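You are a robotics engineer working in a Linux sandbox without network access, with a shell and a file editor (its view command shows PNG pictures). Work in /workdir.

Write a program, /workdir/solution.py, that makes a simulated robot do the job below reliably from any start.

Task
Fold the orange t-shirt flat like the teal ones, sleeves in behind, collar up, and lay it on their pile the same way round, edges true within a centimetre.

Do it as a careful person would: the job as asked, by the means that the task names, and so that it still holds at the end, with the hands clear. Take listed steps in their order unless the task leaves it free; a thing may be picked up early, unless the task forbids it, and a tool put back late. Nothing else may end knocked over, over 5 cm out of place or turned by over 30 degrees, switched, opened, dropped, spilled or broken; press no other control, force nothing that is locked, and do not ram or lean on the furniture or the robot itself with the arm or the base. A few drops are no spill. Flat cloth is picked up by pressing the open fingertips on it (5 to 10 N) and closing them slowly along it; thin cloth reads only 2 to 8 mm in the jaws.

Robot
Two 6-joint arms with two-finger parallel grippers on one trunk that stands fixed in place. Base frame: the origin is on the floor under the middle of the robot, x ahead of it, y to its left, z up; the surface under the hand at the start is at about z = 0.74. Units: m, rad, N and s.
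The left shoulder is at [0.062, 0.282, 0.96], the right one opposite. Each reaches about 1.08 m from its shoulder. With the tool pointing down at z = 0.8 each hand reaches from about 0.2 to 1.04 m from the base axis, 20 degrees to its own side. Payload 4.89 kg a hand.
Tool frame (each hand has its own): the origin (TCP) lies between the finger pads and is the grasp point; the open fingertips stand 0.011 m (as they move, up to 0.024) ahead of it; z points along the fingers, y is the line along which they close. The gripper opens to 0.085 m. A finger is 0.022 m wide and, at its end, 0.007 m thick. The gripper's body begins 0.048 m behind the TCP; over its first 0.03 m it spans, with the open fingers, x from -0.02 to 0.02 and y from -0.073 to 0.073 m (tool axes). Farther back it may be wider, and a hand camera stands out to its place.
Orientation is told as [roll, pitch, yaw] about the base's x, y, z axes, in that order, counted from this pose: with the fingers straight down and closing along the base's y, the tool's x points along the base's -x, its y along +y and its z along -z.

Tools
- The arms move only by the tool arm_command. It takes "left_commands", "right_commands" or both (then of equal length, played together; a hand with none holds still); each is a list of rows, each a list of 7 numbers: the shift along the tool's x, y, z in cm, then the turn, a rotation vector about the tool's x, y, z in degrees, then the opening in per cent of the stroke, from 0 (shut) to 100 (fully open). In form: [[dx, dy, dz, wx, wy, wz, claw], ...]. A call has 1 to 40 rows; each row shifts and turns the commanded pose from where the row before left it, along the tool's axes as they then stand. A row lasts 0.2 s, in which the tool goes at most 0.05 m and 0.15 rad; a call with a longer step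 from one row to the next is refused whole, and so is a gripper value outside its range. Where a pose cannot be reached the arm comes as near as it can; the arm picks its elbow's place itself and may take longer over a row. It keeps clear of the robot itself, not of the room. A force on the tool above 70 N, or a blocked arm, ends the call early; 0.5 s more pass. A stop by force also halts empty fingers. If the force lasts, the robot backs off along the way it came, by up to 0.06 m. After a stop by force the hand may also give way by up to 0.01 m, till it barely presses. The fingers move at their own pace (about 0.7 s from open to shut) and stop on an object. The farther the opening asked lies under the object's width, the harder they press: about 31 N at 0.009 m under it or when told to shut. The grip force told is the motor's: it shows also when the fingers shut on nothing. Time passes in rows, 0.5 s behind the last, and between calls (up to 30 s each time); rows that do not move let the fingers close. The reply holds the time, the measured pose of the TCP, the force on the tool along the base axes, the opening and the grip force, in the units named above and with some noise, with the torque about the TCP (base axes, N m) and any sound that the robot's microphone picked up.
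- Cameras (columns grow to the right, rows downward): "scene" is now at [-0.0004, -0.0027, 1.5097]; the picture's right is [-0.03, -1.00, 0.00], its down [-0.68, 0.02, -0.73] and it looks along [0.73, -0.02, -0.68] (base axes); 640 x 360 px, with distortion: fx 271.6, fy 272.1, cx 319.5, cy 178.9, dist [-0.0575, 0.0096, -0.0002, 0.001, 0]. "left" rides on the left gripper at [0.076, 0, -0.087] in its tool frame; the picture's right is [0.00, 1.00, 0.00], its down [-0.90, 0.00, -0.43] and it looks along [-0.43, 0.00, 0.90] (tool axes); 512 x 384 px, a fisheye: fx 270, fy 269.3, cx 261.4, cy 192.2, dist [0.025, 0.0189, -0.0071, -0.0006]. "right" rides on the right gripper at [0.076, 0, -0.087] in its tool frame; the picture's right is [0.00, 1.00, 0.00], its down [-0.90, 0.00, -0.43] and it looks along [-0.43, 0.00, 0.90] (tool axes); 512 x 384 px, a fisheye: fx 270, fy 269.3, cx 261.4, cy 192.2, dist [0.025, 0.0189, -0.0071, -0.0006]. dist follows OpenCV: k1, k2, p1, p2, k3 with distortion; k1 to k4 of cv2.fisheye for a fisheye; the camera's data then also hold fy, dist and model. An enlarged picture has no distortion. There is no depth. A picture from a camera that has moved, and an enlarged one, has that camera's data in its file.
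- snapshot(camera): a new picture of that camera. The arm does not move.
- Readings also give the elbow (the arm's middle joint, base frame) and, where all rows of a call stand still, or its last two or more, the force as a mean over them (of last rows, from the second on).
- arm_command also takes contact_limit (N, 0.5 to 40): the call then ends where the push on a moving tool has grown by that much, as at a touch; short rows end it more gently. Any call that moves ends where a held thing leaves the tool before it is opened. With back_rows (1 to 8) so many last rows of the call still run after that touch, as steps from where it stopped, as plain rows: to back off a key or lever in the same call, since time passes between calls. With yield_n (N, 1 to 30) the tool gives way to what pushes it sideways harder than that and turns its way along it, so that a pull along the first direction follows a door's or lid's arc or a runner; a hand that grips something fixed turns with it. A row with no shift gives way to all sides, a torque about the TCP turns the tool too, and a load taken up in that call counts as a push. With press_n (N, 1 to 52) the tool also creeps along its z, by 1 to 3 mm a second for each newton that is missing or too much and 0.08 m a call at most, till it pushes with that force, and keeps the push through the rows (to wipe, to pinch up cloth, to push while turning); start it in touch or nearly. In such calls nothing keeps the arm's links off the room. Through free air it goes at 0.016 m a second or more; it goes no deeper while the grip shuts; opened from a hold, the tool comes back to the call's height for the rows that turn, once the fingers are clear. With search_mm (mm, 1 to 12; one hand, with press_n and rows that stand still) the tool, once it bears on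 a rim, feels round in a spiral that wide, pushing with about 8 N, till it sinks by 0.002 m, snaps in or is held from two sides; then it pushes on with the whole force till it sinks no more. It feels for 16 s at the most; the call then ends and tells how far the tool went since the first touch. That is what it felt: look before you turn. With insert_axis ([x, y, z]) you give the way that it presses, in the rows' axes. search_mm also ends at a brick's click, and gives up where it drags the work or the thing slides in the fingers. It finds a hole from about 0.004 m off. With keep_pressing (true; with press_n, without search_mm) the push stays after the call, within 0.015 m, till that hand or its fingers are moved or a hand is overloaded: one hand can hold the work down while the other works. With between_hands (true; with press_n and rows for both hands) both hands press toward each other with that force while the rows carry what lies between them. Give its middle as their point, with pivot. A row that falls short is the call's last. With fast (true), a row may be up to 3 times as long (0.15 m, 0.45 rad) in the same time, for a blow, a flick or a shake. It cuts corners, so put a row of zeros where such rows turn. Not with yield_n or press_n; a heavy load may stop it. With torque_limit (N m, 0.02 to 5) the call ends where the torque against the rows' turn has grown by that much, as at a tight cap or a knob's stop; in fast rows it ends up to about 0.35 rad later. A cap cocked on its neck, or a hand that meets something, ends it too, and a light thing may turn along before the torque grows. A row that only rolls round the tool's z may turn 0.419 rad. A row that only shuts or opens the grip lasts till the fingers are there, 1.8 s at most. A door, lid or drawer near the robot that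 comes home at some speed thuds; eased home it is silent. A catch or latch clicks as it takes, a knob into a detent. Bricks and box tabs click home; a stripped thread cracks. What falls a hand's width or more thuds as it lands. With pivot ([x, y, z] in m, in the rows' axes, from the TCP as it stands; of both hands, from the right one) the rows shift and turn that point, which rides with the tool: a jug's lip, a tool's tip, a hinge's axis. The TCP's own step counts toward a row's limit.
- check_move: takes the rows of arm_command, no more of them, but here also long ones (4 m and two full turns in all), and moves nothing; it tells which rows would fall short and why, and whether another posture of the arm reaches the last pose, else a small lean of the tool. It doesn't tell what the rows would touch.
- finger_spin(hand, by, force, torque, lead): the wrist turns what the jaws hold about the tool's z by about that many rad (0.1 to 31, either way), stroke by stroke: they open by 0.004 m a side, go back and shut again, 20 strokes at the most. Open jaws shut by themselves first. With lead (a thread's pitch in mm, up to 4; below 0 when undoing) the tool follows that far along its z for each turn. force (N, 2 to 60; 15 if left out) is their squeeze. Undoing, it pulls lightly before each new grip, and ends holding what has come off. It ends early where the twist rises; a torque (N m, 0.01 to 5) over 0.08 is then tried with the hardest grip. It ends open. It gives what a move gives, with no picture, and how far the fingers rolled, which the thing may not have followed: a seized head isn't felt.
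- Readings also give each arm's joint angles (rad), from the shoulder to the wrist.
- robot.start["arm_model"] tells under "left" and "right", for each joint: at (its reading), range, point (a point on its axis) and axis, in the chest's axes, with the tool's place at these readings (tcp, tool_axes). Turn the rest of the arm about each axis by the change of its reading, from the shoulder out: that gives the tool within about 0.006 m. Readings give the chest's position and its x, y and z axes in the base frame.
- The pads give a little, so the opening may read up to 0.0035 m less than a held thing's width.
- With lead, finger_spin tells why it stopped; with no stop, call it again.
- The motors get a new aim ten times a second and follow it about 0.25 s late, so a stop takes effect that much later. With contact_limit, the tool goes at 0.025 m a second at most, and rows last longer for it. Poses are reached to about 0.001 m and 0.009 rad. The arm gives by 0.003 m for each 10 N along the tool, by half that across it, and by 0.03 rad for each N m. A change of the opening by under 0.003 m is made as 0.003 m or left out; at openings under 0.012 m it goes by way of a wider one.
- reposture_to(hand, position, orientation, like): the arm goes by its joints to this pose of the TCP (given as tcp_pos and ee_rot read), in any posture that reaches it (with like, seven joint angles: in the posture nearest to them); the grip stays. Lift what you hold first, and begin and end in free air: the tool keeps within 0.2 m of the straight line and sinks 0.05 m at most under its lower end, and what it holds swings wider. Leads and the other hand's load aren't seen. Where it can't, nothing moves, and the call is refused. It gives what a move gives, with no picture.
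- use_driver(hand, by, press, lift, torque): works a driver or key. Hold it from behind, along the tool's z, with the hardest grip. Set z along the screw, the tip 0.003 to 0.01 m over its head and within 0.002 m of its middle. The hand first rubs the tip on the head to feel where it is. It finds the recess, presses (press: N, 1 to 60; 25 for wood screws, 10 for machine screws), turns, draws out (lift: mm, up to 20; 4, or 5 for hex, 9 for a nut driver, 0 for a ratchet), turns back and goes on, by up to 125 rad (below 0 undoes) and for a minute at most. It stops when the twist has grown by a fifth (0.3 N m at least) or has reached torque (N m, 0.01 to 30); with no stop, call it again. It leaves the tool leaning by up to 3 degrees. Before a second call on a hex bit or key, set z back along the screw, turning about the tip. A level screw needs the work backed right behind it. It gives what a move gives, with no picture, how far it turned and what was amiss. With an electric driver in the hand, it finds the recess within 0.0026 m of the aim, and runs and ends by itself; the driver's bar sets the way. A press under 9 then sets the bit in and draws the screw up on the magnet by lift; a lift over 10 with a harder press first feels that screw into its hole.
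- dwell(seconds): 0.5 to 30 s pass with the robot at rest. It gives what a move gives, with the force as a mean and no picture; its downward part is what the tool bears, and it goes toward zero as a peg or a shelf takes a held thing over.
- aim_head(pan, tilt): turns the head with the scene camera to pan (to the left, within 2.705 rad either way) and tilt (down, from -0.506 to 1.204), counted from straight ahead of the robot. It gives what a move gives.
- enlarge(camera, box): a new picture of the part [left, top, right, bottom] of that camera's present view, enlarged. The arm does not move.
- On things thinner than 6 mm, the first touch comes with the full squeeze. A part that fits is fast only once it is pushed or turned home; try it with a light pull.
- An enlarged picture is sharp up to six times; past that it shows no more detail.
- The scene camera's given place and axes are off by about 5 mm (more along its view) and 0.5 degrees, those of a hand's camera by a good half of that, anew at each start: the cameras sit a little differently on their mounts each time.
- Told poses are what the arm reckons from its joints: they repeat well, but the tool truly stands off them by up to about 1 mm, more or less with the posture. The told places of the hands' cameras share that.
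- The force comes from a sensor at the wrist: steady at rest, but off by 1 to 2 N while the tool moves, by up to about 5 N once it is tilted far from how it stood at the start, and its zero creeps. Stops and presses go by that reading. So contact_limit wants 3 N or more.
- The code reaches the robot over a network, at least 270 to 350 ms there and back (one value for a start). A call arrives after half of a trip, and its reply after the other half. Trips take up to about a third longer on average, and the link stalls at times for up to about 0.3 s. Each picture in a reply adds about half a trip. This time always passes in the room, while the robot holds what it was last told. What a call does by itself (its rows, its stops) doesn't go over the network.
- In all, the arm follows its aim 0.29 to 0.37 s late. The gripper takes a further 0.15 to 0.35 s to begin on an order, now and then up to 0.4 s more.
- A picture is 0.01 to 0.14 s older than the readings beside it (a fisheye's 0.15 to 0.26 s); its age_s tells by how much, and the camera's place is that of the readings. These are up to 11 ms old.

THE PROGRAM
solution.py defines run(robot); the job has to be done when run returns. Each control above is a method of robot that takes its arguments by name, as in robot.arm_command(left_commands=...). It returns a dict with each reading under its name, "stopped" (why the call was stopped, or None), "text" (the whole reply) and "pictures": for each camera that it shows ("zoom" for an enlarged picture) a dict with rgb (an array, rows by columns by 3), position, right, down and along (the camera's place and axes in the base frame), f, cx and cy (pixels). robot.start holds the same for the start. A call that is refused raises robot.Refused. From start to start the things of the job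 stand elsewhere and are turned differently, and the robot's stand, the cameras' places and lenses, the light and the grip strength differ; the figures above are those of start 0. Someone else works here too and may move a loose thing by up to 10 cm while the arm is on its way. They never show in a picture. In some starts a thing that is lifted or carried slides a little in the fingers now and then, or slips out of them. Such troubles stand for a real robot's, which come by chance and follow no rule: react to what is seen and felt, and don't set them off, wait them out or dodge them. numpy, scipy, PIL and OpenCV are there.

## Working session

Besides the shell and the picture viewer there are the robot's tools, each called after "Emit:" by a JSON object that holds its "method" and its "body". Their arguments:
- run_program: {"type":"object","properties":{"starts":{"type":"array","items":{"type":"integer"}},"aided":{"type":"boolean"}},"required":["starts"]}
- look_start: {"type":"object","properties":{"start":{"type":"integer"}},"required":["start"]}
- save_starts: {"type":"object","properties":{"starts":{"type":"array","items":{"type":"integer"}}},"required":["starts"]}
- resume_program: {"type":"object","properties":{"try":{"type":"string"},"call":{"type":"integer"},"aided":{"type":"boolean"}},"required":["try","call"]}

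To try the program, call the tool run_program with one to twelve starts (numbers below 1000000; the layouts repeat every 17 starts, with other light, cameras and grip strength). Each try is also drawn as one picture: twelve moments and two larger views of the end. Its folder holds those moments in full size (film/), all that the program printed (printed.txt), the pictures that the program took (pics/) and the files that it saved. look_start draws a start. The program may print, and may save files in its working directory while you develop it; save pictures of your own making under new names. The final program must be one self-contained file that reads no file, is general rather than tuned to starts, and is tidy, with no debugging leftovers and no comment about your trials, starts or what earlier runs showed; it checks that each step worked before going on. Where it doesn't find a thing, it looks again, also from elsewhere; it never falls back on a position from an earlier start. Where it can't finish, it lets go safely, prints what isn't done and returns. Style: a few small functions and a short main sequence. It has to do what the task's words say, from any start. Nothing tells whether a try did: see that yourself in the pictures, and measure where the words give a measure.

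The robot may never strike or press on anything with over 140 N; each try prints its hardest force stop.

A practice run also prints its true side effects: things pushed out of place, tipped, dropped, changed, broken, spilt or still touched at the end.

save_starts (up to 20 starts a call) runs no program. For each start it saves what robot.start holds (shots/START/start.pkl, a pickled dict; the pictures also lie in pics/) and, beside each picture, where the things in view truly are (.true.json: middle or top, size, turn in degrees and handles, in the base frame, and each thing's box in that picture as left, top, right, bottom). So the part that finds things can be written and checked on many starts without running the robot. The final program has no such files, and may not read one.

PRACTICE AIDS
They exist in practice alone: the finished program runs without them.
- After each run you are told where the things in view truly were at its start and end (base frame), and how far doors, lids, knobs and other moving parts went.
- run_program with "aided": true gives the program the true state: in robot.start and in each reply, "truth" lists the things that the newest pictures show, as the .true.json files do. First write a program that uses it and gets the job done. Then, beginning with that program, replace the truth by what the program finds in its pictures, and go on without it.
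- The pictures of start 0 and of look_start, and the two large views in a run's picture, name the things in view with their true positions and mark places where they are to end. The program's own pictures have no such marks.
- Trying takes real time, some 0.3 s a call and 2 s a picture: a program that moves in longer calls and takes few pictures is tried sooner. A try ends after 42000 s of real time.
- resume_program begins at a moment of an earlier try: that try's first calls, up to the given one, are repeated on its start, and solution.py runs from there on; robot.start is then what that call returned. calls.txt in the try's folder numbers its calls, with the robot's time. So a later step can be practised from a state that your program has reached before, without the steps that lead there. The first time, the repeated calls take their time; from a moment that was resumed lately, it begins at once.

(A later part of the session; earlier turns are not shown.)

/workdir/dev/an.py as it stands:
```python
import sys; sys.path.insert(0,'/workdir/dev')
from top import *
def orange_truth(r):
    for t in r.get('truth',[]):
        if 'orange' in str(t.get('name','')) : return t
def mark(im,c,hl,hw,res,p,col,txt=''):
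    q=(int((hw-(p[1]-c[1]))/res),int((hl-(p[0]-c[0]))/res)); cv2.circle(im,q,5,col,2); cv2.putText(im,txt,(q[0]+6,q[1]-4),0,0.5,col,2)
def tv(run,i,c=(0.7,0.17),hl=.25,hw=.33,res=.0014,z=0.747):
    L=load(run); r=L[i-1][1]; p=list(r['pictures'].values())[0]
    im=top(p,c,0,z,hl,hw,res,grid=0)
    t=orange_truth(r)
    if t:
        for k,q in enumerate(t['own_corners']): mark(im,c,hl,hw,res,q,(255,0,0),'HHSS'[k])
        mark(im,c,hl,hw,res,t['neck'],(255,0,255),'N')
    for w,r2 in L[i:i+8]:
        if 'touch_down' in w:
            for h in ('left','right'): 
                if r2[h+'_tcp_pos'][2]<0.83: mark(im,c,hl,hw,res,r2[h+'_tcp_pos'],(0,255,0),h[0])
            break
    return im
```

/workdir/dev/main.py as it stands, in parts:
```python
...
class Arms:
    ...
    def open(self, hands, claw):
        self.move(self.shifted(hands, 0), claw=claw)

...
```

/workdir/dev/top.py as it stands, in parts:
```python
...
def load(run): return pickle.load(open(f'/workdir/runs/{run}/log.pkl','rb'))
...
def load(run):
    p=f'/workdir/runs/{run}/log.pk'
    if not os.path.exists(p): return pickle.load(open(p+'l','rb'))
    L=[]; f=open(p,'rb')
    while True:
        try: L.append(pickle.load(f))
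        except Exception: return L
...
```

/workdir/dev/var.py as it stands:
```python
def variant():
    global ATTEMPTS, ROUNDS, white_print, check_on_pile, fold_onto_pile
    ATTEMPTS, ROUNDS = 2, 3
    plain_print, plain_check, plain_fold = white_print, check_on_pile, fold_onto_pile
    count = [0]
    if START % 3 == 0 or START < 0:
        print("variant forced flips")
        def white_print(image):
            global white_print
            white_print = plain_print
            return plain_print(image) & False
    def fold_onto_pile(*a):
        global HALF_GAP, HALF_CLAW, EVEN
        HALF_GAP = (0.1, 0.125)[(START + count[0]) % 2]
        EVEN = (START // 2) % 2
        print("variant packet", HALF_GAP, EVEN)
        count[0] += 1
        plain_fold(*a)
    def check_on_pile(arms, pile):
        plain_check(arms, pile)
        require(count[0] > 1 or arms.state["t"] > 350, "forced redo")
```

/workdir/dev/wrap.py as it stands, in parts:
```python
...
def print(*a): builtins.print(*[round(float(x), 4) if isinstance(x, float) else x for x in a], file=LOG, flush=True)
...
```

```bash
cd /workdir; ls; ls dev; ls runs | tail -5; wc -l dev/main.py dev/wrap.py dev/var.py
```

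```text
dev
pics
runs
shots
solution.py
start0
a1.py
a10.py
a11.py
a2.py
a3.py
a4.py
a5.py
a6.py
a7.py
a8.py
a9.py
an.py
cam.py
dry.py
e1.py
e10.py
e11.py
e12.py
e13.py
e14.py
e15.py
e2.py
e3.py
e4.py
e5.py
e6.py
e7.py
e8.py
e9.py
fk.py
grid.py
lib0.py
m.png
m0.png
m1.png
main.py
main020.py
main022.py
main023.py
mont.py
pk.py
room.py
strip.py
top.py
v1.py
var.py
wrap.py
024_start73
024_start74
024_start75
024_start76
024_start77
  651 dev/main.py
   30 dev/wrap.py
   21 dev/var.py
  702 total
```

```bash
cd /workdir; sed -n 1,330p dev/main.py
```

```text
"""Fold the orange t-shirt like the teal ones and lay it on their pile.

The heap is opened corner by corner and laid flat, face up. Both sides are folded
behind, and the strip is folded in half as it is laid on the pile. That takes both
hands, so the pile is slid to where both reach it, and slid back afterwards.
"""
from collections import namedtuple

import cv2
import numpy as np
from scipy import ndimage
from scipy.spatial.transform import Rotation

Place = namedtuple("Place", "centre heading")
Outline = namedtuple("Outline", "centre heading length width")

HANDS = ("left", "right")
SIDE = {"left": 1, "right": -1}
QUARTER = np.pi / 2
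TABLE = 0.742       # height of the table top
PILE = 0.04         # thickness of the pile
TIP = 0.023         # the shut fingertips stand this far ahead of the TCP
MIDDLE = 0.15       # y of the part of the table on which the shirt is worked
DOCK = Place(np.array([0.68, -0.25]), 0.0)   # here both hands reach over the pile
GRIP_YAW = {"left": -1.2, "right": 1.2}      # the pinched pleat then runs along a trail
ROUNDS = 5          # of opening the shirt, in each attempt
ATTEMPTS = 6
PATIENCE = 900      # seconds after which no further attempt is begun

HALF_GAP, HALF_CLAW, EVEN = 0.11, 60, 1
CELL = 0.002        # the pictures are resampled on this grid, seen from above
GRID = np.stack(np.meshgrid(np.arange(1.25, 0.35, -CELL), np.arange(0.9, -0.9, -CELL), indexing="ij"), -1)


class Trouble(Exception):
    """A step did not work. If it is known, corner is the direction of the hem corner to go on with."""

    def __init__(self, complaint, corner=None):
        super().__init__(complaint)
        self.corner = corner


def require(condition, complaint, corner=None):
    if not condition:
        raise Trouble(complaint, corner)


# ---------------------------------------------------------------- geometry

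def unit(vector):
    return np.asarray(vector, float) / np.linalg.norm(vector)


def angle_of(vector):
    return np.arctan2(vector[1], vector[0])


def axes(heading):
    """The directions ahead and to the left, as rows."""
    return np.array([[np.cos(heading), np.sin(heading)], [-np.sin(heading), np.cos(heading)]])


def nearest(angle, to, period=np.pi):
    return (angle - to + period / 2) % period - period / 2 + to


def over(spot, height):
    return np.array([spot[0], spot[1], TABLE + height])


def down(yaw):
    """The tool's axes with the fingers straight down."""
    return Rotation.from_euler("z", yaw).as_matrix() @ np.diag([-1.0, 1.0, -1.0])


def tilted(frame, toward):
    """The frame with its fingers swung toward a level vector, by that vector's length."""
    return Rotation.from_rotvec([toward[1], -toward[0], 0]).as_matrix() @ frame


def arm_base(hand):
    return np.array([0.06, 0.42 * SIDE[hand], 0.96])


def within_reach(hand, tip, frame):
    """Whether upper arm and forearm span the way to the wrist without being stretched."""
    wrist = tip - (0.242 + TIP) * frame[:, 2] - arm_base(hand)
    ahead, across = axes(angle_of(wrist) + SIDE[hand] * np.arcsin(0.134 / np.hypot(*wrist[:2])))
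    wrist = wrist - 0.1 * unit(np.cross(frame[:, 2], [*across, 0]))
    return np.hypot(wrist[:2] @ ahead, wrist[2]) < 0.795


def pose(hand, point, frame, offset=(0, 0, 0), outward=None):
    """Fingertips and frame at a point (plus an offset in tool axes), leaning outward as far as reach demands."""
    outward = unit((point - arm_base(hand))[:2]) if outward is None else outward
    for lean in np.arange(0, 1.3, 0.02):
        leaning = tilted(frame, lean * outward)
        tip = point + leaning @ offset
        if within_reach(hand, tip, leaning):
            return {hand: (tip, leaning)}
    raise Trouble(f"the {hand} hand cannot reach {np.round(point, 2)}")


def span(place, gap, ahead, height, lean=0.0, splay=0.0, yaws=(-QUARTER, -QUARTER)):
    """Both hands abreast, gap apart, their fingers leaning ahead and (by splay) toward each other."""
    forward, left = axes(place.heading)
    poses = {}
    for hand, yaw in zip(HANDS, yaws):
        frame = tilted(tilted(down(place.heading + yaw), -SIDE[hand] * splay * left), lean * forward)
        poses |= pose(hand, over(place.centre + ahead * forward + SIDE[hand] * gap / 2 * left, height), frame)
    return poses


def view(hand, spot, distance, yaw=0.0):
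    """The pose in which the hand's camera has the spot in the middle of its free view."""
    offset = -distance * unit([-0.16, 0, 0.987]) - [0.076, 0, -0.087 - TIP]
    return pose(hand, over(spot, 0.02), tilted(down(yaw), -0.12 * axes(yaw)[0]), offset)


def parked(*hands):
    """Poses clear of the table and of the head camera's view, with the arms close to the body."""
    return {hand: (over((0.38, 0.4 * SIDE[hand]), 0.24), down(0)) for hand in hands}


def close(place, other, distance, turn=0.1):
    return np.linalg.norm(place.centre - other.centre) < distance and abs(place.heading - other.heading) < turn


# ---------------------------------------------------------------- motion

class Arms:
    """The two arms, moved through poses: dicts of hand -> (fingertips, frame)."""

    def __init__(self, robot):
        self.robot = robot
        self.state = robot.start
        self.claw = dict.fromkeys(HANDS, 100)

    def frame(self, hand):
        return Rotation.from_euler("xyz", self.state[hand + "_ee_rot"]).as_matrix() @ down(0)

    def tip(self, hand):
        return self.state[hand + "_tcp_pos"] + TIP * self.frame(hand)[:, 2]

    def yaw(self, hand):
        return angle_of(self.frame(hand)[:, 1]) - QUARTER

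    def gap(self):
        return np.linalg.norm(self.tip("left") - self.tip("right"))

    def holding(self):
        return [hand for hand in HANDS if self.claw[hand] == 0 and self.state[hand + "_gripper_width"] > 0.001]

    def shifted(self, hands, shift):
        return {hand: (self.tip(hand) + shift, self.frame(hand)) for hand in hands}

    def rows(self, poses, speed):
        rows = {hand: [] for hand in poses[0]}
        now = self.shifted(rows, 0)
        for goal in poses:
            shifts = {h: goal[h][0] - now[h][0] - TIP * (goal[h][1] - now[h][1])[:, 2] for h in rows}
            turns = {h: Rotation.from_matrix(now[h][1].T @ goal[h][1]).as_rotvec() for h in rows}
            count = 1 + int(max(max(np.linalg.norm(shifts[h]) / (0.2 * speed), np.linalg.norm(turns[h]) / 0.14)
                                for h in rows))
            for hand in rows:
                for i in range(count):
                    frame = now[hand][1] @ Rotation.from_rotvec(turns[hand] * i / count).as_matrix()
                    step = np.r_[100 * shifts[hand] @ frame, np.degrees(turns[hand])] / count
                    rows[hand].append([*step.tolist(), self.claw[hand]])
            now = goal
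        return rows

    def send(self, rows, may_stop=False, **options):
        for i in range(0, max(map(len, rows.values())), 40):
            commands = {hand + "_commands": rows[hand][i:i + 40] for hand in rows}
            try:
                self.state = self.robot.arm_command(**commands, **options)
            except self.robot.Refused as refusal:
                raise Trouble(refusal) from None
            if self.state["stopped"]:
                require(may_stop, self.state["stopped"])
                break
        for hand in HANDS:
            require(self.claw[hand] or hand in self.holding(), f"the {hand} hand holds no cloth")

    def move(self, *poses, speed=0.25, claw=None, **options):
        if claw is not None:
            self.claw |= dict.fromkeys(poses[0], claw)
        self.send(self.rows(poses, speed), **options)

    def touch_down(self, hands, depth):
        self.move(self.shifted(hands, [0, 0, -depth]), speed=0.03, contact_limit=4, may_stop=True)

    def pinch(self, poses, claw=45, press=8, clearance=0.011):
        """Press the half open fingers on the cloth and close them along it."""
        self.move(*[{hand: (tip + [0, 0, height], frame) for hand, (tip, frame) in poses.items()}
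                    for height in (0.09, clearance)], claw=claw)
        self.touch_down(poses, clearance + 0.02)
        self.claw |= dict.fromkeys(poses, 0)
        closing = [[0] * 6 + [claw * share] for share in (1, 1, 2 / 3, 1 / 3, 0)]
        self.send(dict.fromkeys(poses, closing), press_n=press)

    def open(self, hands, claw):
        self.move(self.shifted(hands, 0), claw=claw)

    def let_go(self, hands):
        self.open(hands, 60)
        self.move(self.shifted(hands, [0, 0, 0.08]))

    def park(self, *hands):
        away = [hand for hand, (tip, _) in parked(*hands).items() if np.linalg.norm(self.tip(hand) - tip) > 0.01]
        if away:
            self.let_go(away)
            self.move(parked(*away))

    def pull_taut(self, longest):
        """Part the hands till the cloth between them pulls. Returns a gap at which it is just straight."""
        apart = (longest - self.gap()) / 2 * unit(self.tip("left") - self.tip("right"))
        self.move(self.shifted(["left"], apart) | self.shifted(["right"], -apart), speed=0.03,
                  contact_limit=3, may_stop=True)
        return self.gap() - 0.01

    def photo(self, camera):
        return self.robot.snapshot(camera=camera)["pictures"][camera]


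# ---------------------------------------------------------------- vision

def project(picture, points):
    rays = points - picture["position"]
    depth = np.maximum(rays @ picture["along"], 1e-3)
    x, y = rays @ picture["right"] / depth, rays @ picture["down"] / depth
    k, radius = picture.get("dist"), np.hypot(x, y) + 1e-9
    if k is None:
        scale = 1
    elif picture["model"] == "fisheye":
        angle = np.arctan(radius)
        scale = angle * np.polyval([*k[::-1], 1], angle ** 2) / radius
    else:
        scale = np.polyval([k[4], k[1], k[0], 1], radius ** 2)
    return picture["f"] * scale * x + picture["cx"], picture.get("fy", picture["f"]) * scale * y + picture["cy"]


def from_above(picture, height):
    columns, rows = project(picture, np.dstack([GRID, np.full(GRID.shape[:2], TABLE + height)]))
    return cv2.remap(np.ascontiguousarray(picture["rgb"]), columns.astype(np.float32), rows.astype(np.float32),
                     cv2.INTER_LINEAR)


def channels(image):
    """Red, green and blue as shares of the table top's, which is the brightest large thing in view."""
    image = cv2.GaussianBlur(image, (0, 0), 0.8).astype(float) + 4
    lit = image[image[..., 1] > 20]
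    table = np.median(lit[lit[:, 1] >= np.percentile(lit[:, 1], 70)], axis=0)
    return np.moveaxis(image / table, 2, 0)


def largest(mask):
    labels, count = ndimage.label(mask)
    return labels == 1 + np.argmax(np.bincount(labels.ravel())[1:]) if count else mask


def orange(image):
    red, green, blue = channels(image)
    cloth = (red > 1.32 * green) & (red > 1.8 * blue) & (red > 0.2)
    return ndimage.binary_fill_holes(largest(ndimage.binary_closing(cloth, np.ones((5, 5)))))


def white_print(image):
    """The print in the middle of the orange shirt's chest."""
    red, _, blue = channels(image)
    return orange(image) & (blue > 0.75 * red) & (red > 0.4)


def teal(image):
    red, green, blue = channels(image)
    cloth = (green > 1.27 * red) & (blue > 1.27 * red) & (blue < 1.27 * green) & (green < 0.75)
    return ndimage.binary_fill_holes(largest(ndimage.binary_opening(cloth, np.ones((5, 5)))))


def area(points):
    return len(points) * CELL ** 2


def search(arms, colour, height):
    """The points of a shirt in the head camera's view; the head turns if it is not there."""
    for pan in (0.1, -0.3, 0.5):
        if abs(arms.state["head pan, tilt"][0] - pan) > 0.02:
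            arms.state = arms.robot.aim_head(pan=pan, tilt=0.85)
        picture = arms.robot.enlarge(camera="scene", box=[130, 60, 540, 310])["pictures"]["zoom"]
        points = GRID[colour(from_above(picture, height))]
        if 0.012 < area(points) < 0.25:
            return points
    raise Trouble(f"the {colour.__name__} shirt is not to be seen")


def look_down(arms, place, height):
    """A place seen by the right hand. The pose is the same for all, so that the camera's own error cancels."""
    arms.move(view("right", place.centre, 0.38, nearest(place.heading, 0) + QUARTER), claw=100)
    return from_above(arms.photo("right"), height)


def local(points, place):
    """Coordinates along a place's heading and to the left of it."""
    return ((points - place.centre) @ axes(place.heading).T).T


def edges(points, place, stations):
    """The right and the left edge at some stations along a place's heading."""
    along, across = local(points, place)
    cuts = [across[np.abs(along - station) < 0.004] for station in stations]
    require(all(map(len, cuts)), "the cloth has an unexpected outline")
    return np.array([(cut.min(), cut.max()) for cut in cuts]).T


def outline(points, heading):
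    """The box of an oblong piece of cloth that lies roughly along the heading."""
    require(area(points) > 0.015, "the cloth is not in view")
    place = Place(points.mean(0), heading)
    for _ in range(3):
        start, end = np.percentile(local(points, place)[0], [0.05, 99.95])
        stations = np.linspace(start + 0.03, end - 0.04, 15)
        right, left = edges(points, place, stations)
        line = np.polyfit(stations, (left + right) / 2, 1)
        middle = np.array([(start + end) / 2, np.polyval(line, (start + end) / 2)])
        place = Place(place.centre + middle @ axes(place.heading), place.heading + np.arctan(line[0]))
    return Outline(*place, end - start, left - right)


def folded_outline(points):
```

```bash
cd /workdir; sed -n 330,660p dev/main.py; echo ------; cat dev/wrap.py; echo ------; cat dev/var.py
```

```text
def folded_outline(points):
    """The box of a folded shirt, heading toward its collar: the end that its shoulders leave less filled."""
    corners = cv2.boxPoints(cv2.minAreaRect(points.astype(np.float32)))
    box = outline(points, nearest(angle_of(max(np.diff(corners[:3], axis=0), key=np.linalg.norm)), 0))
    along, end = local(points, box)[0], box.length / 2 - 0.015
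    reversed_ = np.sum(along > end) > 1.2 * np.sum(along < -end)
    return outline(points, nearest(box.heading + np.pi, 0, 2 * np.pi)) if reversed_ else box


def free_shoulder(points, side):
    """The shoulder of a sleeve that lies spread out far left (side 1) or far right (-1), heading over its edge."""
    tip = points[np.argmax(points @ (1, 0.8 * side))]
    ring = points[(np.abs(np.linalg.norm(points - tip, axis=1) - 0.115) < 0.003) & (side * (points - tip)[:, 1] < 0)]
    if not len(ring):
        return None
    shoulder = ring[np.argmax(ring[:, 0])]
    heading = angle_of(shoulder - tip) + side * QUARTER
    offsets = local(points, Place(tip, heading)).T * (-1, -side)
    inside_cuff, outside_cuff, before_collar, over_collar = (
        np.abs(offsets - probe).max(1).min() < CELL
        for probe in ((0.07, 0.015), (0.07, -0.015), (0.028, 0.17), (0.022, 0.26)))
    return Place(shoulder, heading) if inside_cuff and before_collar and not (outside_cuff or over_collar) else None


# ---------------------------------------------------------------- the pile

class Pile:
    """The teal shirts, which are slid from their own place to the dock and back."""

    def __init__(self, arms):
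        self.arms = arms
        self.home = self.place = None
        self.covered = False

    def locate(self, colour, top):
        """Measure the top shirt from straight above. The head shows the way if it is not where it was."""
        for _ in range(4):
            points = GRID[colour(look_down(self.arms, self.place, top - 0.008))] if self.place else []
            if area(points) < 0.008:
                self.arms.move(parked("right"))
                points = search(self.arms, colour, top / 2)
            elif 0.03 < area(points) < 0.05 and np.linalg.norm(points.mean(0) - self.place.centre) < 0.025:
                self.place = outline(points, self.place.heading) if self.home else folded_outline(points)
                self.home = self.home or self.place
                print("pile", self.place)
                return
            self.place = Place(points.mean(0), self.place.heading if self.place else 0)
        raise Trouble("the pile is not to be made out")

    def slide(self, goal, top):
        """Press the open fingers on top of the pile and slide it over the table as a whole."""
        arms, start = self.arms, self.place

        def hand(share, height):
            centre = start.centre + share * (goal.centre - start.centre)
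            heading = start.heading + share * (goal.heading - start.heading)
            return pose("right", over(centre - 0.03 * axes(heading)[0], height), down(heading))

        arms.move(hand(0, top + 0.09), hand(0, top + 0.01), claw=100)
        arms.touch_down(["right"], top - 0.005)
        if arms.state["stopped"]:
            arms.move(*[arms.shifted(["right"], 0)] * 3, press_n=10)
            level = arms.tip("right")[2] - TABLE
            arms.move(*[hand(share, level) for share in (0.25, 0.5, 0.75, 1)], speed=0.08, press_n=10, may_stop=True)
            self.place = goal
        arms.move(arms.shifted(["right"], [0, 0, 0.04]), speed=0.1, may_stop=True)
        arms.move(arms.shifted(["right"], [0, 0, 0.08]))

    def bring(self, goal, colour=teal, top=PILE):
        for _ in range(4):
            self.locate(colour, top)
            if close(self.place, goal, 0.025):
                return
            self.slide(goal, top)
        raise Trouble("the pile does not slide")

    def put_back(self):
        if self.home is None:
            return
        self.arms.move(parked("left"))
        if area(GRID[teal(look_down(self.arms, self.place, PILE))]) > 0.025:
            self.bring(self.home)
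        else:
            self.bring(self.home, orange, PILE + 0.025)


# ---------------------------------------------------------------- opening the heap

def far_end(arms, direction):
    """A place just inside the end of the shirt that lies farthest in a direction, heading inward."""
    points = search(arms, orange, 0.005)
    end = points[np.argmax(points @ direction)]
    spot = points[np.linalg.norm(points - end, axis=1) < 0.04].mean(0)
    return Place(spot, angle_of(spot - end))


def take(arms, hand, place, clearance=0.011):
    frame = down(nearest(place.heading, GRIP_YAW[hand]))
    arms.pinch(pose(hand, over(place.centre, 0), frame), press=7, clearance=clearance)


def trail(arms, hand, start, hang, end, height):
    """Hang the shirt from one hand and lay it out to the left: its lowest corner is left as the tail."""
    way = ((start, hang), (start + 0.03, hang - 0.08), (end, height))
    arms.move(pose(hand, arms.tip(hand) + [0, 0, 0.1], down(arms.yaw(hand))),
              *[pose(hand, over((0.62, y), z), down(GRIP_YAW[hand])) for y, z in way])


def lay_down(arms):
    """Lay the shirt out in the middle of the table if a hand holds it, and park both hands."""
    for hand in arms.holding()[:1]:
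        arms.park(*set(HANDS) - {hand})
        trail(arms, hand, MIDDLE - 0.15, 0.505, MIDDLE + (0.3 if hand == "left" else 0.2), 0.055)
    arms.park(*HANDS)


def lay_out(arms):
    """Turn a heap, or whatever a failed step has left, into a trail. Returns the direction of its tail."""
    if not arms.holding():
        arms.park(*HANDS)
        end = far_end(arms, (-0.2, 1))
        take(arms, "left" if end.centre[1] > -0.08 else "right", end, clearance=0.08)
    lay_down(arms)
    return 0, -1


def take_corner(arms, direction):
    """Put a corner into the left hand. With no direction known it keeps its hold, or takes the tail of a new trail."""
    if direction or "left" not in arms.holding():
        direction = direction or lay_out(arms)
        arms.park(*HANDS)
        take(arms, "left", far_end(arms, direction))
    arms.park("right")


def spread_diagonally(arms):
    """Take the corner opposite the held one, pull the shirt taut, and lay it out beyond the hands."""
    trail(arms, "left", MIDDLE - 0.23, 0.635, MIDDLE + 0.35, 0.135)
    take(arms, "right", far_end(arms, (-0.25, -1)))
    place, yaws = Place(np.array([0, MIDDLE - 0.03]), 0), [arms.yaw(hand) for hand in HANDS]
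    arms.move(span(place, min(arms.gap(), 0.39), 0.62, 0.435, yaws=yaws))
    gap = arms.pull_taut(0.5)
    arms.move(span(place, gap, 0.88, 0.33, yaws=yaws), span(place, gap, 0.53, 0.035, yaws=yaws))
    require(gap > 0.41, "the hands did not hold opposite corners", corner=(1, 0.1))


def take_shoulder(arms):
    """The left hand should now hold a hem corner. The right trades its sleeve for the shoulder above that corner."""
    arms.let_go(["right"])
    arms.claw["right"] = 100
    arms.move(view("right", (0.7, MIDDLE), 0.36) | arms.shifted(["left"], [-0.05, 0, 0.02]))
    points = GRID[orange(from_above(arms.photo("right"), 0.005))]
    require(area(points) > 0.01, "the shirt does not lie open", corner=(1, 0.1))
    require(not free_shoulder(points, -1), "the hem corner was in the right hand", corner=(-0.3, -1))
    shoulder = free_shoulder(points, 1)
    require(shoulder, "the hands did not hold a hem corner and the opposite sleeve", corner=(1, 0.3))
    outward = axes(shoulder.heading)[0]     # leaning this way keeps both fingertips on the cloth
    arms.pinch(pose("right", over(shoulder.centre - 0.014 * outward, 0), down(shoulder.heading), outward=outward),
               press=7)


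def lay_flat(arms):
    """Hang the shirt by one side and lay it down away from the robot."""
    place = Place(np.array([0.74, MIDDLE]), 0)
    arms.move(arms.shifted(HANDS, [0, 0, 0.08]), span(place, 0.29, -0.12, 0.458))
    gap = arms.pull_taut(0.38)
    stages = ((-0.2, 0.428), (-0.18, 0.378), (-0.01, 0.198), (0.15, 0.058), (0.19, 0.013))
    arms.move(*[span(place, gap, *stage) for stage in stages], speed=0.2)
    arms.let_go(HANDS)


def grip_line(arms):
    """Where to take the laid shirt: along its near fold line if it is flat and face up, else along its near seam.

    Returns the line's middle, its length, and whether the shirt is ready to be folded.
    """
    arms.move(view("left", (0.74, MIDDLE), 0.5) | parked("right"), claw=100)
    image = from_above(arms.photo("left"), 0.005)
    shirt, chest = GRID[orange(image)], GRID[white_print(image)]
    require(area(shirt) > 0.09, "the shirt does not lie spread out", corner=(0.5, 1))
    seam, stations = Place(shirt.mean(0), -QUARTER), np.linspace(-0.175, -0.03, 12)
    for _ in range(2):
        slope, offset = np.polyfit(stations, edges(shirt, seam, stations)[0], 1)
        seam = Place(seam.centre + offset * axes(seam.heading)[1], seam.heading + np.arctan(slope))
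    along, across = local(shirt, seam)
    middle = local(chest, seam)[1].mean() if area(chest) > 0.003 else 0
    fold, side = (along[np.abs(across - inset) < 0.005] for inset in (middle - 0.08, 0.02))
    print("flat", seam, middle, edges(shirt, seam, stations).mean(1), across.min(), len(fold) and np.ptp(fold), np.ptp(side), area(shirt))
    require(across.min() < -0.05 and np.ptp(side) > 0.33, "the near side does not lie spread out", corner=(0.5, 1))
    ready = (abs(middle - 0.15) < 0.02 and edges(shirt, seam, stations)[1].mean() > middle + 0.105
             and abs(np.ptp(fold) - 0.4) < 0.02 and abs(seam.heading + QUARTER) < 0.14)
    line, inset = (fold, middle - 0.08) if ready else (side, 0.02)
    centre = seam.centre + np.array([(line.min() + line.max()) / 2 - 0.001, inset]) @ axes(seam.heading)
    return Place(centre, seam.heading + QUARTER), np.ptp(line) - 0.026, ready


def open_shirt(arms, corner):
    """Go from corner to corner till the shirt lies flat, face up, collar to the right, and pinch its fold line."""
    for _ in range(ROUNDS):
        try:
            take_corner(arms, corner)
            spread_diagonally(arms)
            take_shoulder(arms)
            for _ in range(4):      # each further lay turns the shirt over and smooths it
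                lay_flat(arms)
                line, gap, ready = grip_line(arms)
                arms.pinch(span(line, gap, 0, 0), press=9)
                if ready:
                    return line, gap
            raise Trouble("the shirt does not come to lie flat and face up")
        except Trouble as trouble:
            print(f"open_shirt: {trouble}")
            corner = trouble.corner
    raise Trouble("the shirt does not come open")


# ---------------------------------------------------------------- folding

def fold_sides(arms, line, gap):
    """Lift the shirt by one fold line, so that this side falls behind, and lay it down over its other side."""
    arms.move(*[span(line, gap, *stage) for stage in ((0, 0.06), (0.02, 0.25), (0.02, 0.39))])
    gap = arms.pull_taut(gap + 0.05)
    place = Place(np.array([0.705, MIDDLE + 0.04]), np.pi / 4)
    arms.move(span(place, gap, -0.1, 0.36))
    stages = ((-0.08, 0.331), (0.085, 0.166), (0.016, 0.129, 0.15), (-0.046, 0.061, 0.35), (-0.086, 0.014, 0.5))
    arms.move(*[span(place, gap, *stage) for stage in stages], speed=0.15)
    arms.open(HANDS, 20)
    arms.move(span(place, gap, -0.121, 0.035, 0.5), span(place, gap, -0.138, 0.12, 0.5), speed=0.2)
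    return Place(place.centre, place.heading - QUARTER)


def measure_strip(arms, place):
    arms.move(parked("left"))
    image = look_down(arms, place, 0.012)
    strip, chest = outline(GRID[orange(image)], place.heading), GRID[white_print(image)]
    print("strip", local(chest, strip).mean(1), area(chest), strip)
    require(abs(strip.length - 0.425) < 0.025 and np.all(np.abs(strip.width - 0.168) < 0.025)
            and area(chest) > 0.004 and abs(local(chest, strip)[1].mean()) < 0.015, "the sides are not folded neatly")
    return strip


def fold_onto_pile(arms, strip, pile):
    """Lift the strip across its middle and lay it, collar half on top, from the pile's far edge to its near edge."""
    fold = Place(strip.centre + (strip.length / 2 - 0.225) * axes(strip.heading)[0], strip.heading)
    goal = Place(pile.centre - 0.003 * axes(pile.heading)[1], pile.heading + 0.015)     # the sides spread unevenly

    def hands(place, ahead, height, lean=0.0, gap=HALF_GAP + 0.005):
        return span(place, gap, ahead, height, lean, splay=0.28, yaws=(-QUARTER, QUARTER))

    arms.move(hands(fold, 0, 0.16, gap=0.24), claw=HALF_CLAW)
    arms.pinch(hands(fold, 0, 0, gap=HALF_GAP), claw=HALF_CLAW, press=9)
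    stages = ((0.01, 0.02), (0.11, 0.11), (0.16, 0.19), (0.16, 0.29, 0.14 * EVEN))
    arms.move(*[hands(fold, *stage) for stage in stages], speed=0.2)
    start, end = fold.centre + 0.16 * axes(fold.heading)[0], goal.centre + 0.125 * axes(goal.heading)[0]
    arms.move(*[hands(Place(start + share * (end - start), fold.heading + share * (goal.heading - fold.heading)),
                      0, 0.29, (0.14 + 0.3 * share) * EVEN) for share in (1 / 3, 2 / 3, 1)], speed=0.15)
    stages = ((0.12, 0.225, 0.35 * EVEN), (0.01, 0.112, 0.35), (-0.095, 0.018, 0.65))
    arms.move(*[hands(goal, ahead, PILE + height, lean) for ahead, height, lean in stages], speed=0.15)
    arms.open(HANDS, 22)
    arms.move(hands(goal, -0.135, PILE + 0.04, 0.65), hands(goal, -0.16, PILE + 0.12, 0.65, gap=0.2), speed=0.2)


def check_on_pile(arms, stack):
    """The folded shirt has to hide the pile, with its edges on the pile's and its print in the middle."""
    pile = stack.place
    arms.move(parked("left"))
    image = look_down(arms, pile, PILE + 0.02)
    shirt, chest = GRID[orange(image)], GRID[white_print(image)]
    bare = GRID[teal(image) & (np.linalg.norm(GRID - pile.centre, axis=2) < 0.25)]
    stack.covered = area(chest) > 0.004 and area(bare) < 0.005
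    require(stack.covered, "the shirt does not cover the pile face up")
    along, across = local(shirt, pile)
    right, left = edges(shirt, pile, np.linspace(-0.08, 0.065, 12))
    half_length, half_width = pile.length / 2 + 0.004, pile.width.mean() / 2 + 0.004
    misses = np.r_[-along.min() - half_length, along.max() - half_length,
                   -right.mean() - half_width, left.mean() - half_width]
    print("packet", misses, right, left, local(chest, pile).mean(1), area(chest))
    require(np.abs(misses).max() < 0.011 and np.abs(across).max() < half_width + 0.02
            and abs(local(chest, pile)[1].mean()) < 0.015, "the shirt's edges are not true to the pile's")


def take_off(arms, pile):
    """Pinch a badly laid shirt below its collar, where it is too thick for the fingers to catch the pile."""
    pile.covered = False
    arms.park("right")
    spot = pile.place.centre + 0.045 * axes(pile.place.heading)[0]
    frame = down(angle_of(spot - arm_base("left")[:2]))
    arms.pinch(pose("left", over(spot, PILE + 0.02), frame), claw=35, press=6, clearance=0.025)
    arms.move(pose("left", over(spot, 0.25), frame), speed=0.15)


# ---------------------------------------------------------------- the job

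def fold_and_stack(arms, pile):
    if pile.covered:
        take_off(arms, pile)
    tail = lay_out(arms)
    pile.bring(DOCK)
    strip = measure_strip(arms, fold_sides(arms, *open_shirt(arms, tail)))
    pile.bring(DOCK)
    fold_onto_pile(arms, strip, pile.place)
    check_on_pile(arms, pile)


def succeeds(step, *arguments):
    try:
        step(*arguments)
        return True
    except Trouble as trouble:
        print(f"{step.__name__}: {trouble}")
        return False


def run(robot):
    arms = Arms(robot)
    pile = Pile(arms)
    if not any(succeeds(fold_and_stack, arms, pile) for _ in range(ATTEMPTS) if arms.state["t"] < PATIENCE):
        print("Not done: the orange shirt does not lie neatly folded on the pile.")
        succeeds(lay_down, arms)
    if not any(succeeds(pile.put_back) for _ in range(2)):
        print("Not done: the pile is not back in its place.")
    succeeds(arms.park, *HANDS)
------


# ======== development wrapper
import os, time, pickle, builtins, traceback
LOG = open('log.txt', 'a'); PK = open('log.pk', 'wb')
START = int(os.getcwd().split('start')[-1].split('_')[0]) if 'start' in os.getcwd() else -1
RUN = int(os.path.basename(os.getcwd())[:3]) if 'runs' in os.getcwd() else -1
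np.set_printoptions(precision=3, suppress=True, linewidth=200)
def print(*a): builtins.print(*[round(float(x), 4) if isinstance(x, float) else x for x in a], file=LOG, flush=True)
class Spy:
    def __init__(s, robot):
        s.r = robot; s.n = 0; s.t0 = time.time(); s.Refused = getattr(robot, 'Refused', Exception)
        s.start = robot.start if 'left_tcp_pos' in robot.start else s.dwell(seconds=0.5)
    def __getattr__(s, name):
        def call(**kw):
            r = getattr(s.r, name)(**kw); s.n += 1
            who = [f.name for f in traceback.extract_stack()[:-1] if f.name not in ('send', 'move', 'photo', 'close_up', '<lambda>', '<module>')][-2:]
            what = f"{name[:4]} {'/'.join(who)}"
            print(f"[{s.n}] {what} w{time.time()-s.t0:.0f} t={r.get('t')}", *[f"{h[0]}:{r[h+'_tcp_pos']}{r[h+'_ee_rot']} F{r[h+'_ft_force']} {r[h+'_gripper_width']*1000:.1f}" for h in HANDS if h + '_commands' in kw], str(r.get('stopped') or '')[:110], *[k for k in r if 'reach' in k])
            pickle.dump((what, r), PK); PK.flush()
            return r
        return call
_run = run
def run(robot):
    builtins.print(os.getcwd())
    variant()
    try: _run(Spy(robot))
    except Exception as e:
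        print(traceback.format_exc()); builtins.print('EXC', repr(e))
        for cam in ('scene',): pickle.dump(('exc', robot.snapshot(camera=cam)), PK); PK.flush()
------
def variant():
    global ATTEMPTS, ROUNDS, white_print, check_on_pile, fold_onto_pile
    ATTEMPTS, ROUNDS = 2, 3
    plain_print, plain_check, plain_fold = white_print, check_on_pile, fold_onto_pile
    count = [0]
    if START % 3 == 0 or START < 0:
        print("variant forced flips")
        def white_print(image):
            global white_print
            white_print = plain_print
            return plain_print(image) & False
    def fold_onto_pile(*a):
        global HALF_GAP, HALF_CLAW, EVEN
        HALF_GAP = (0.1, 0.125)[(START + count[0]) % 2]
        EVEN = (START // 2) % 2
        print("variant packet", HALF_GAP, EVEN)
        count[0] += 1
        plain_fold(*a)
    def check_on_pile(arms, pile):
        plain_check(arms, pile)
        require(count[0] > 1 or arms.state["t"] > 350, "forced redo")
```

```bash
cd /workdir; grep -h -o "(.* hand.*\|the held.*" runs/024_start*/log.txt | sed 's/[0-9.]\+/N/g' | sort | uniq -c | sort -rn | head; echo; python3 - <<'E'
import pickle,glob,collections,re
c=collections.Counter()
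for f in sorted(glob.glob('runs/02[34]_start*/log.pk')):
    fh=open(f,'rb')
    while True:
        try: w,r=pickle.load(fh)
        except Exception: break
        if r.get('stopped'): c[(w,re.sub(r'[0-9.]+','N',str(r['stopped'])))]+=1
for k,v in c.most_common(): print(v,k)
E
cat dev/dry.py; cat dev/a4.py
```

```text
    116 (right hand): the force on the tool changed by as much as was asked; the commanded pose now l
    110 (left hand): the force on the tool changed by as much as was asked; the commanded pose now li
     22 (left hand): the force on the tool changed by as much as was asked; the commanded pose now l
      7 (right hand): the force on the tool changed by as much as was asked; the commanded pose now 
      4 (right hand): the held thing left the tool; the commanded pose is now the measured one
      1 (left hand): the held thing left the tool; the commanded pose is now the measured one

125 ('arm_ pinch/touch_down', "stopped in row N (left hand): the force on the tool changed by as much as was asked; the commanded pose now lies on the row's line, as far along as the tool got")
120 ('arm_ pinch/touch_down', "stopped in row N (right hand): the force on the tool changed by as much as was asked; the commanded pose now lies on the row's line, as far along as the tool got")
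44 ('arm_ slide/touch_down', "stopped in row N (right hand): the force on the tool changed by as much as was asked; the commanded pose now lies on the row's line, as far along as the tool got")
34 ('arm_ spread_diagonally/pull_taut', "stopped in row N (left hand): the force on the tool changed by as much as was asked; the commanded pose now lies on the row's line, as far along as the tool got")
18 ('arm_ fold_sides/pull_taut', "stopped in row N (left hand): the force on the tool changed by as much as was asked; the commanded pose now lies on the row's line, as far along as the tool got")
15 ('arm_ lay_flat/pull_taut', "stopped in row N (left hand): the force on the tool changed by as much as was asked; the commanded pose now lies on the row's line, as far along as the tool got")
15 ('arm_ spread_diagonally/pull_taut', "stopped in row N (right hand): the force on the tool changed by as much as was asked; the commanded pose now lies on the row's line, as far along as the tool got")
6 ('arm_ lay_flat/pull_taut', "stopped in row N (right hand): the force on the tool changed by as much as was asked; the commanded pose now lies on the row's line, as far along as the tool got")
5 ('arm_ fold_sides/pull_taut', "stopped in row N (right hand): the force on the tool changed by as much as was asked; the commanded pose now lies on the row's line, as far along as the tool got")
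4 ('arm_ bring/slide', 'stopped in row N (right hand): the held thing left the tool; the commanded pose is now the measured one')
1 ('arm_ open_shirt/lay_flat', 'stopped in row N (right hand): the held thing left the tool; the commanded pose is now the measured one')
1 ('arm_ lay_flat/pull_taut', 'stopped in row N (left hand): the held thing left the tool; the commanded pose is now the measured one')
# kinematic dry run: fake robot, canned top views
import sys, os, pickle, traceback, numpy as np, cv2
os.chdir('/tmp'); sys.path.insert(0,'/workdir'); sys.path.insert(0,'/workdir/dev')
open('log.txt','w').close()
from scipy.spatial.transform import Rotation as Rot
import solution as S
from top import load,pic
_fa=S.from_above; fa=lambda p,h=0.005:_fa(p,h); L=load('004_start12')
def moved(im,c0,t0,c1,t1):
    q=(S.GRID-c1)@S.axes(t1).T@S.axes(t0)+c0
    return cv2.remap(im,((S.GRID[0,0,1]-q[...,1])/S.CELL).astype(np.float32),((S.GRID[0,0,0]-q[...,0])/S.CELL).astype(np.float32),1,borderMode=cv2.BORDER_REPLICATE)
heaps=[fa(pic('004_start12',i)) for i in (3,10,19)]
diag=moved(fa(pic('004_start12',27)),(0,0),0,(0.06,0),0)
flat=fa(pic('011_start12',17)); strip=fa(pic('013_start12',5),0.012); pile=fa(pic('019_start12',5),0.032); packet=fa(pic('015_start12',13),0.015)
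W={'pile':(np.array(eval(os.environ.get('PILE','0.969,-0.428'))),np.radians(float(os.environ.get('TH',-13)))),'n':0}
SD=int(os.environ.get('SD',1)); WAY=int(os.environ.get('WAY',1))
def flip(im,sd,way,c):
    q=(S.GRID-c)*(way,sd)+(c[0]-(0.05 if way<0 else 0)*0,c[1])+((-0.12 if way<0 else 0),0)
    return cv2.remap(im,((S.GRID[0,0,1]-q[...,1])/S.CELL).astype(np.float32),((S.GRID[0,0,0]-q[...,0])/S.CELL).astype(np.float32),1,borderMode=cv2.BORDER_REPLICATE)
def from_above(p,h=0):
    st=[f.name for f in traceback.extract_stack()]
    if 'far_end' in st: W['n']+=1; return heaps[(W['n']-1)%3]
    if 'take_shoulder' in st: return flip(diag,SD,1,(0.8,0.15))
    if 'grip_line' in st: return flat if WAY*SD==1 and SD==1 else flip(flat,SD,WAY,(0.8,0.15))
    if 'measure_strip' in st: return moved(strip,(0.691,0.199),-0.785,(0.705,0.15+0.04*SD),-0.785*SD)
    if 'check_on_pile' in st or 'put_back' in st: return np.where((np.linalg.norm(S.GRID-W['pile'][0],axis=2)<0.17)[...,None],moved(packet,(0.77,0.07),np.radians(55),*W['pile']),np.uint8([190,185,170]))
    return moved(pile,(0.969,-0.428),np.radians(-13),*W['pile'])
S.from_above=from_above
sp=S.Pile.slide
def slide(a,g,*r,**k): sp(a,g,*r,**k); W['pile']=(g.centre,g.heading)
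S.Pile.slide=slide
class Fake:
    Refused=KeyError
    def __init__(s): s.st=dict(L[0][1]); s.start=s.st
    def arm_command(s,**kw):
        st=dict(s.st); st['stopped']=None; who=[f.name for f in traceback.extract_stack()]
        for h in S.HANDS:
            if h+'_commands' not in kw: continue
            p=np.array(st[h+'_tcp_pos']); R=Rot.from_euler('xyz',st[h+'_ee_rot']).as_matrix()@S.down(0); rows=kw[h+'_commands']; assert 0<len(rows)<=40
            for row in rows:
                assert np.linalg.norm(row[:3])<=5.001 and np.linalg.norm(row[3:6])<8.6 and 0<=row[6]<=100
                p=p+R@row[:3]/100; R=R@Rot.from_rotvec(np.radians(row[3:6])).as_matrix()
            if 'touch_down' in who: p[2]=0.792 if 'slide' in who else 0.766; st['stopped']='touch'
            if 'pull_taut' in who: p=(p if 'spread_diagonally' in who else (p+2*np.array(st[h+'_tcp_pos']))/3); st['stopped']='touch'
            st[h+'_tcp_pos']=p.round(4).tolist(); st[h+'_ee_rot']=Rot.from_matrix(R@S.down(0)).as_euler('xyz').round(3).tolist(); st[h+'_gripper_width']=max(0.0036,rows[-1][6]*0.00085)
        st['t']=round(st['t']+0.2*len(rows)+0.85,1); s.st=st; return st
    def snapshot(s,camera): return {'pictures':{camera:pic('019_start12',5)}}
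    def enlarge(s,camera,box): return {'pictures':{'zoom':pic('011_start12',11) if WAY>0 else pic('004_start12',3)}}
    def dwell(s,**k): return s.st
    def aim_head(s,pan,tilt): s.st=dict(s.st); s.st['head pan, tilt']=[pan,tilt]; return s.st
S.run(Fake())
import sys,glob,re; sys.path.insert(0,'/workdir/dev')
from an import *
R=sys.argv[1]
ims=[];labs=[]
for s in sys.argv[2:]:
    s,_,lo=s.partition(':'); lo=int(lo or 0)
    run=f'{R}_start{s}'; L=load(run)
    for i,(w,r) in enumerate(L,1):
        if i>=lo and r.get('pictures') and any(k in w for k in ('_end/search','take_shoulder')):
            g=''
            for w2,r2 in L[i-1:i+7]:
                if 'spread_diagonally/pull_taut' in w2: g=f"g{np.linalg.norm(np.array(r2['left_tcp_pos'])-r2['right_tcp_pos']):.3f} w{r2['left_gripper_width']*1e3:.0f},{r2['right_gripper_width']*1e3:.0f}"
            ims.append(tv(run,i,c=(0.66,0.15),hl=.23,hw=.38,res=.0019)); labs.append(f'{s} {i} {g}')
mont(ims,5,400,labels=labs); print(len(ims))
```

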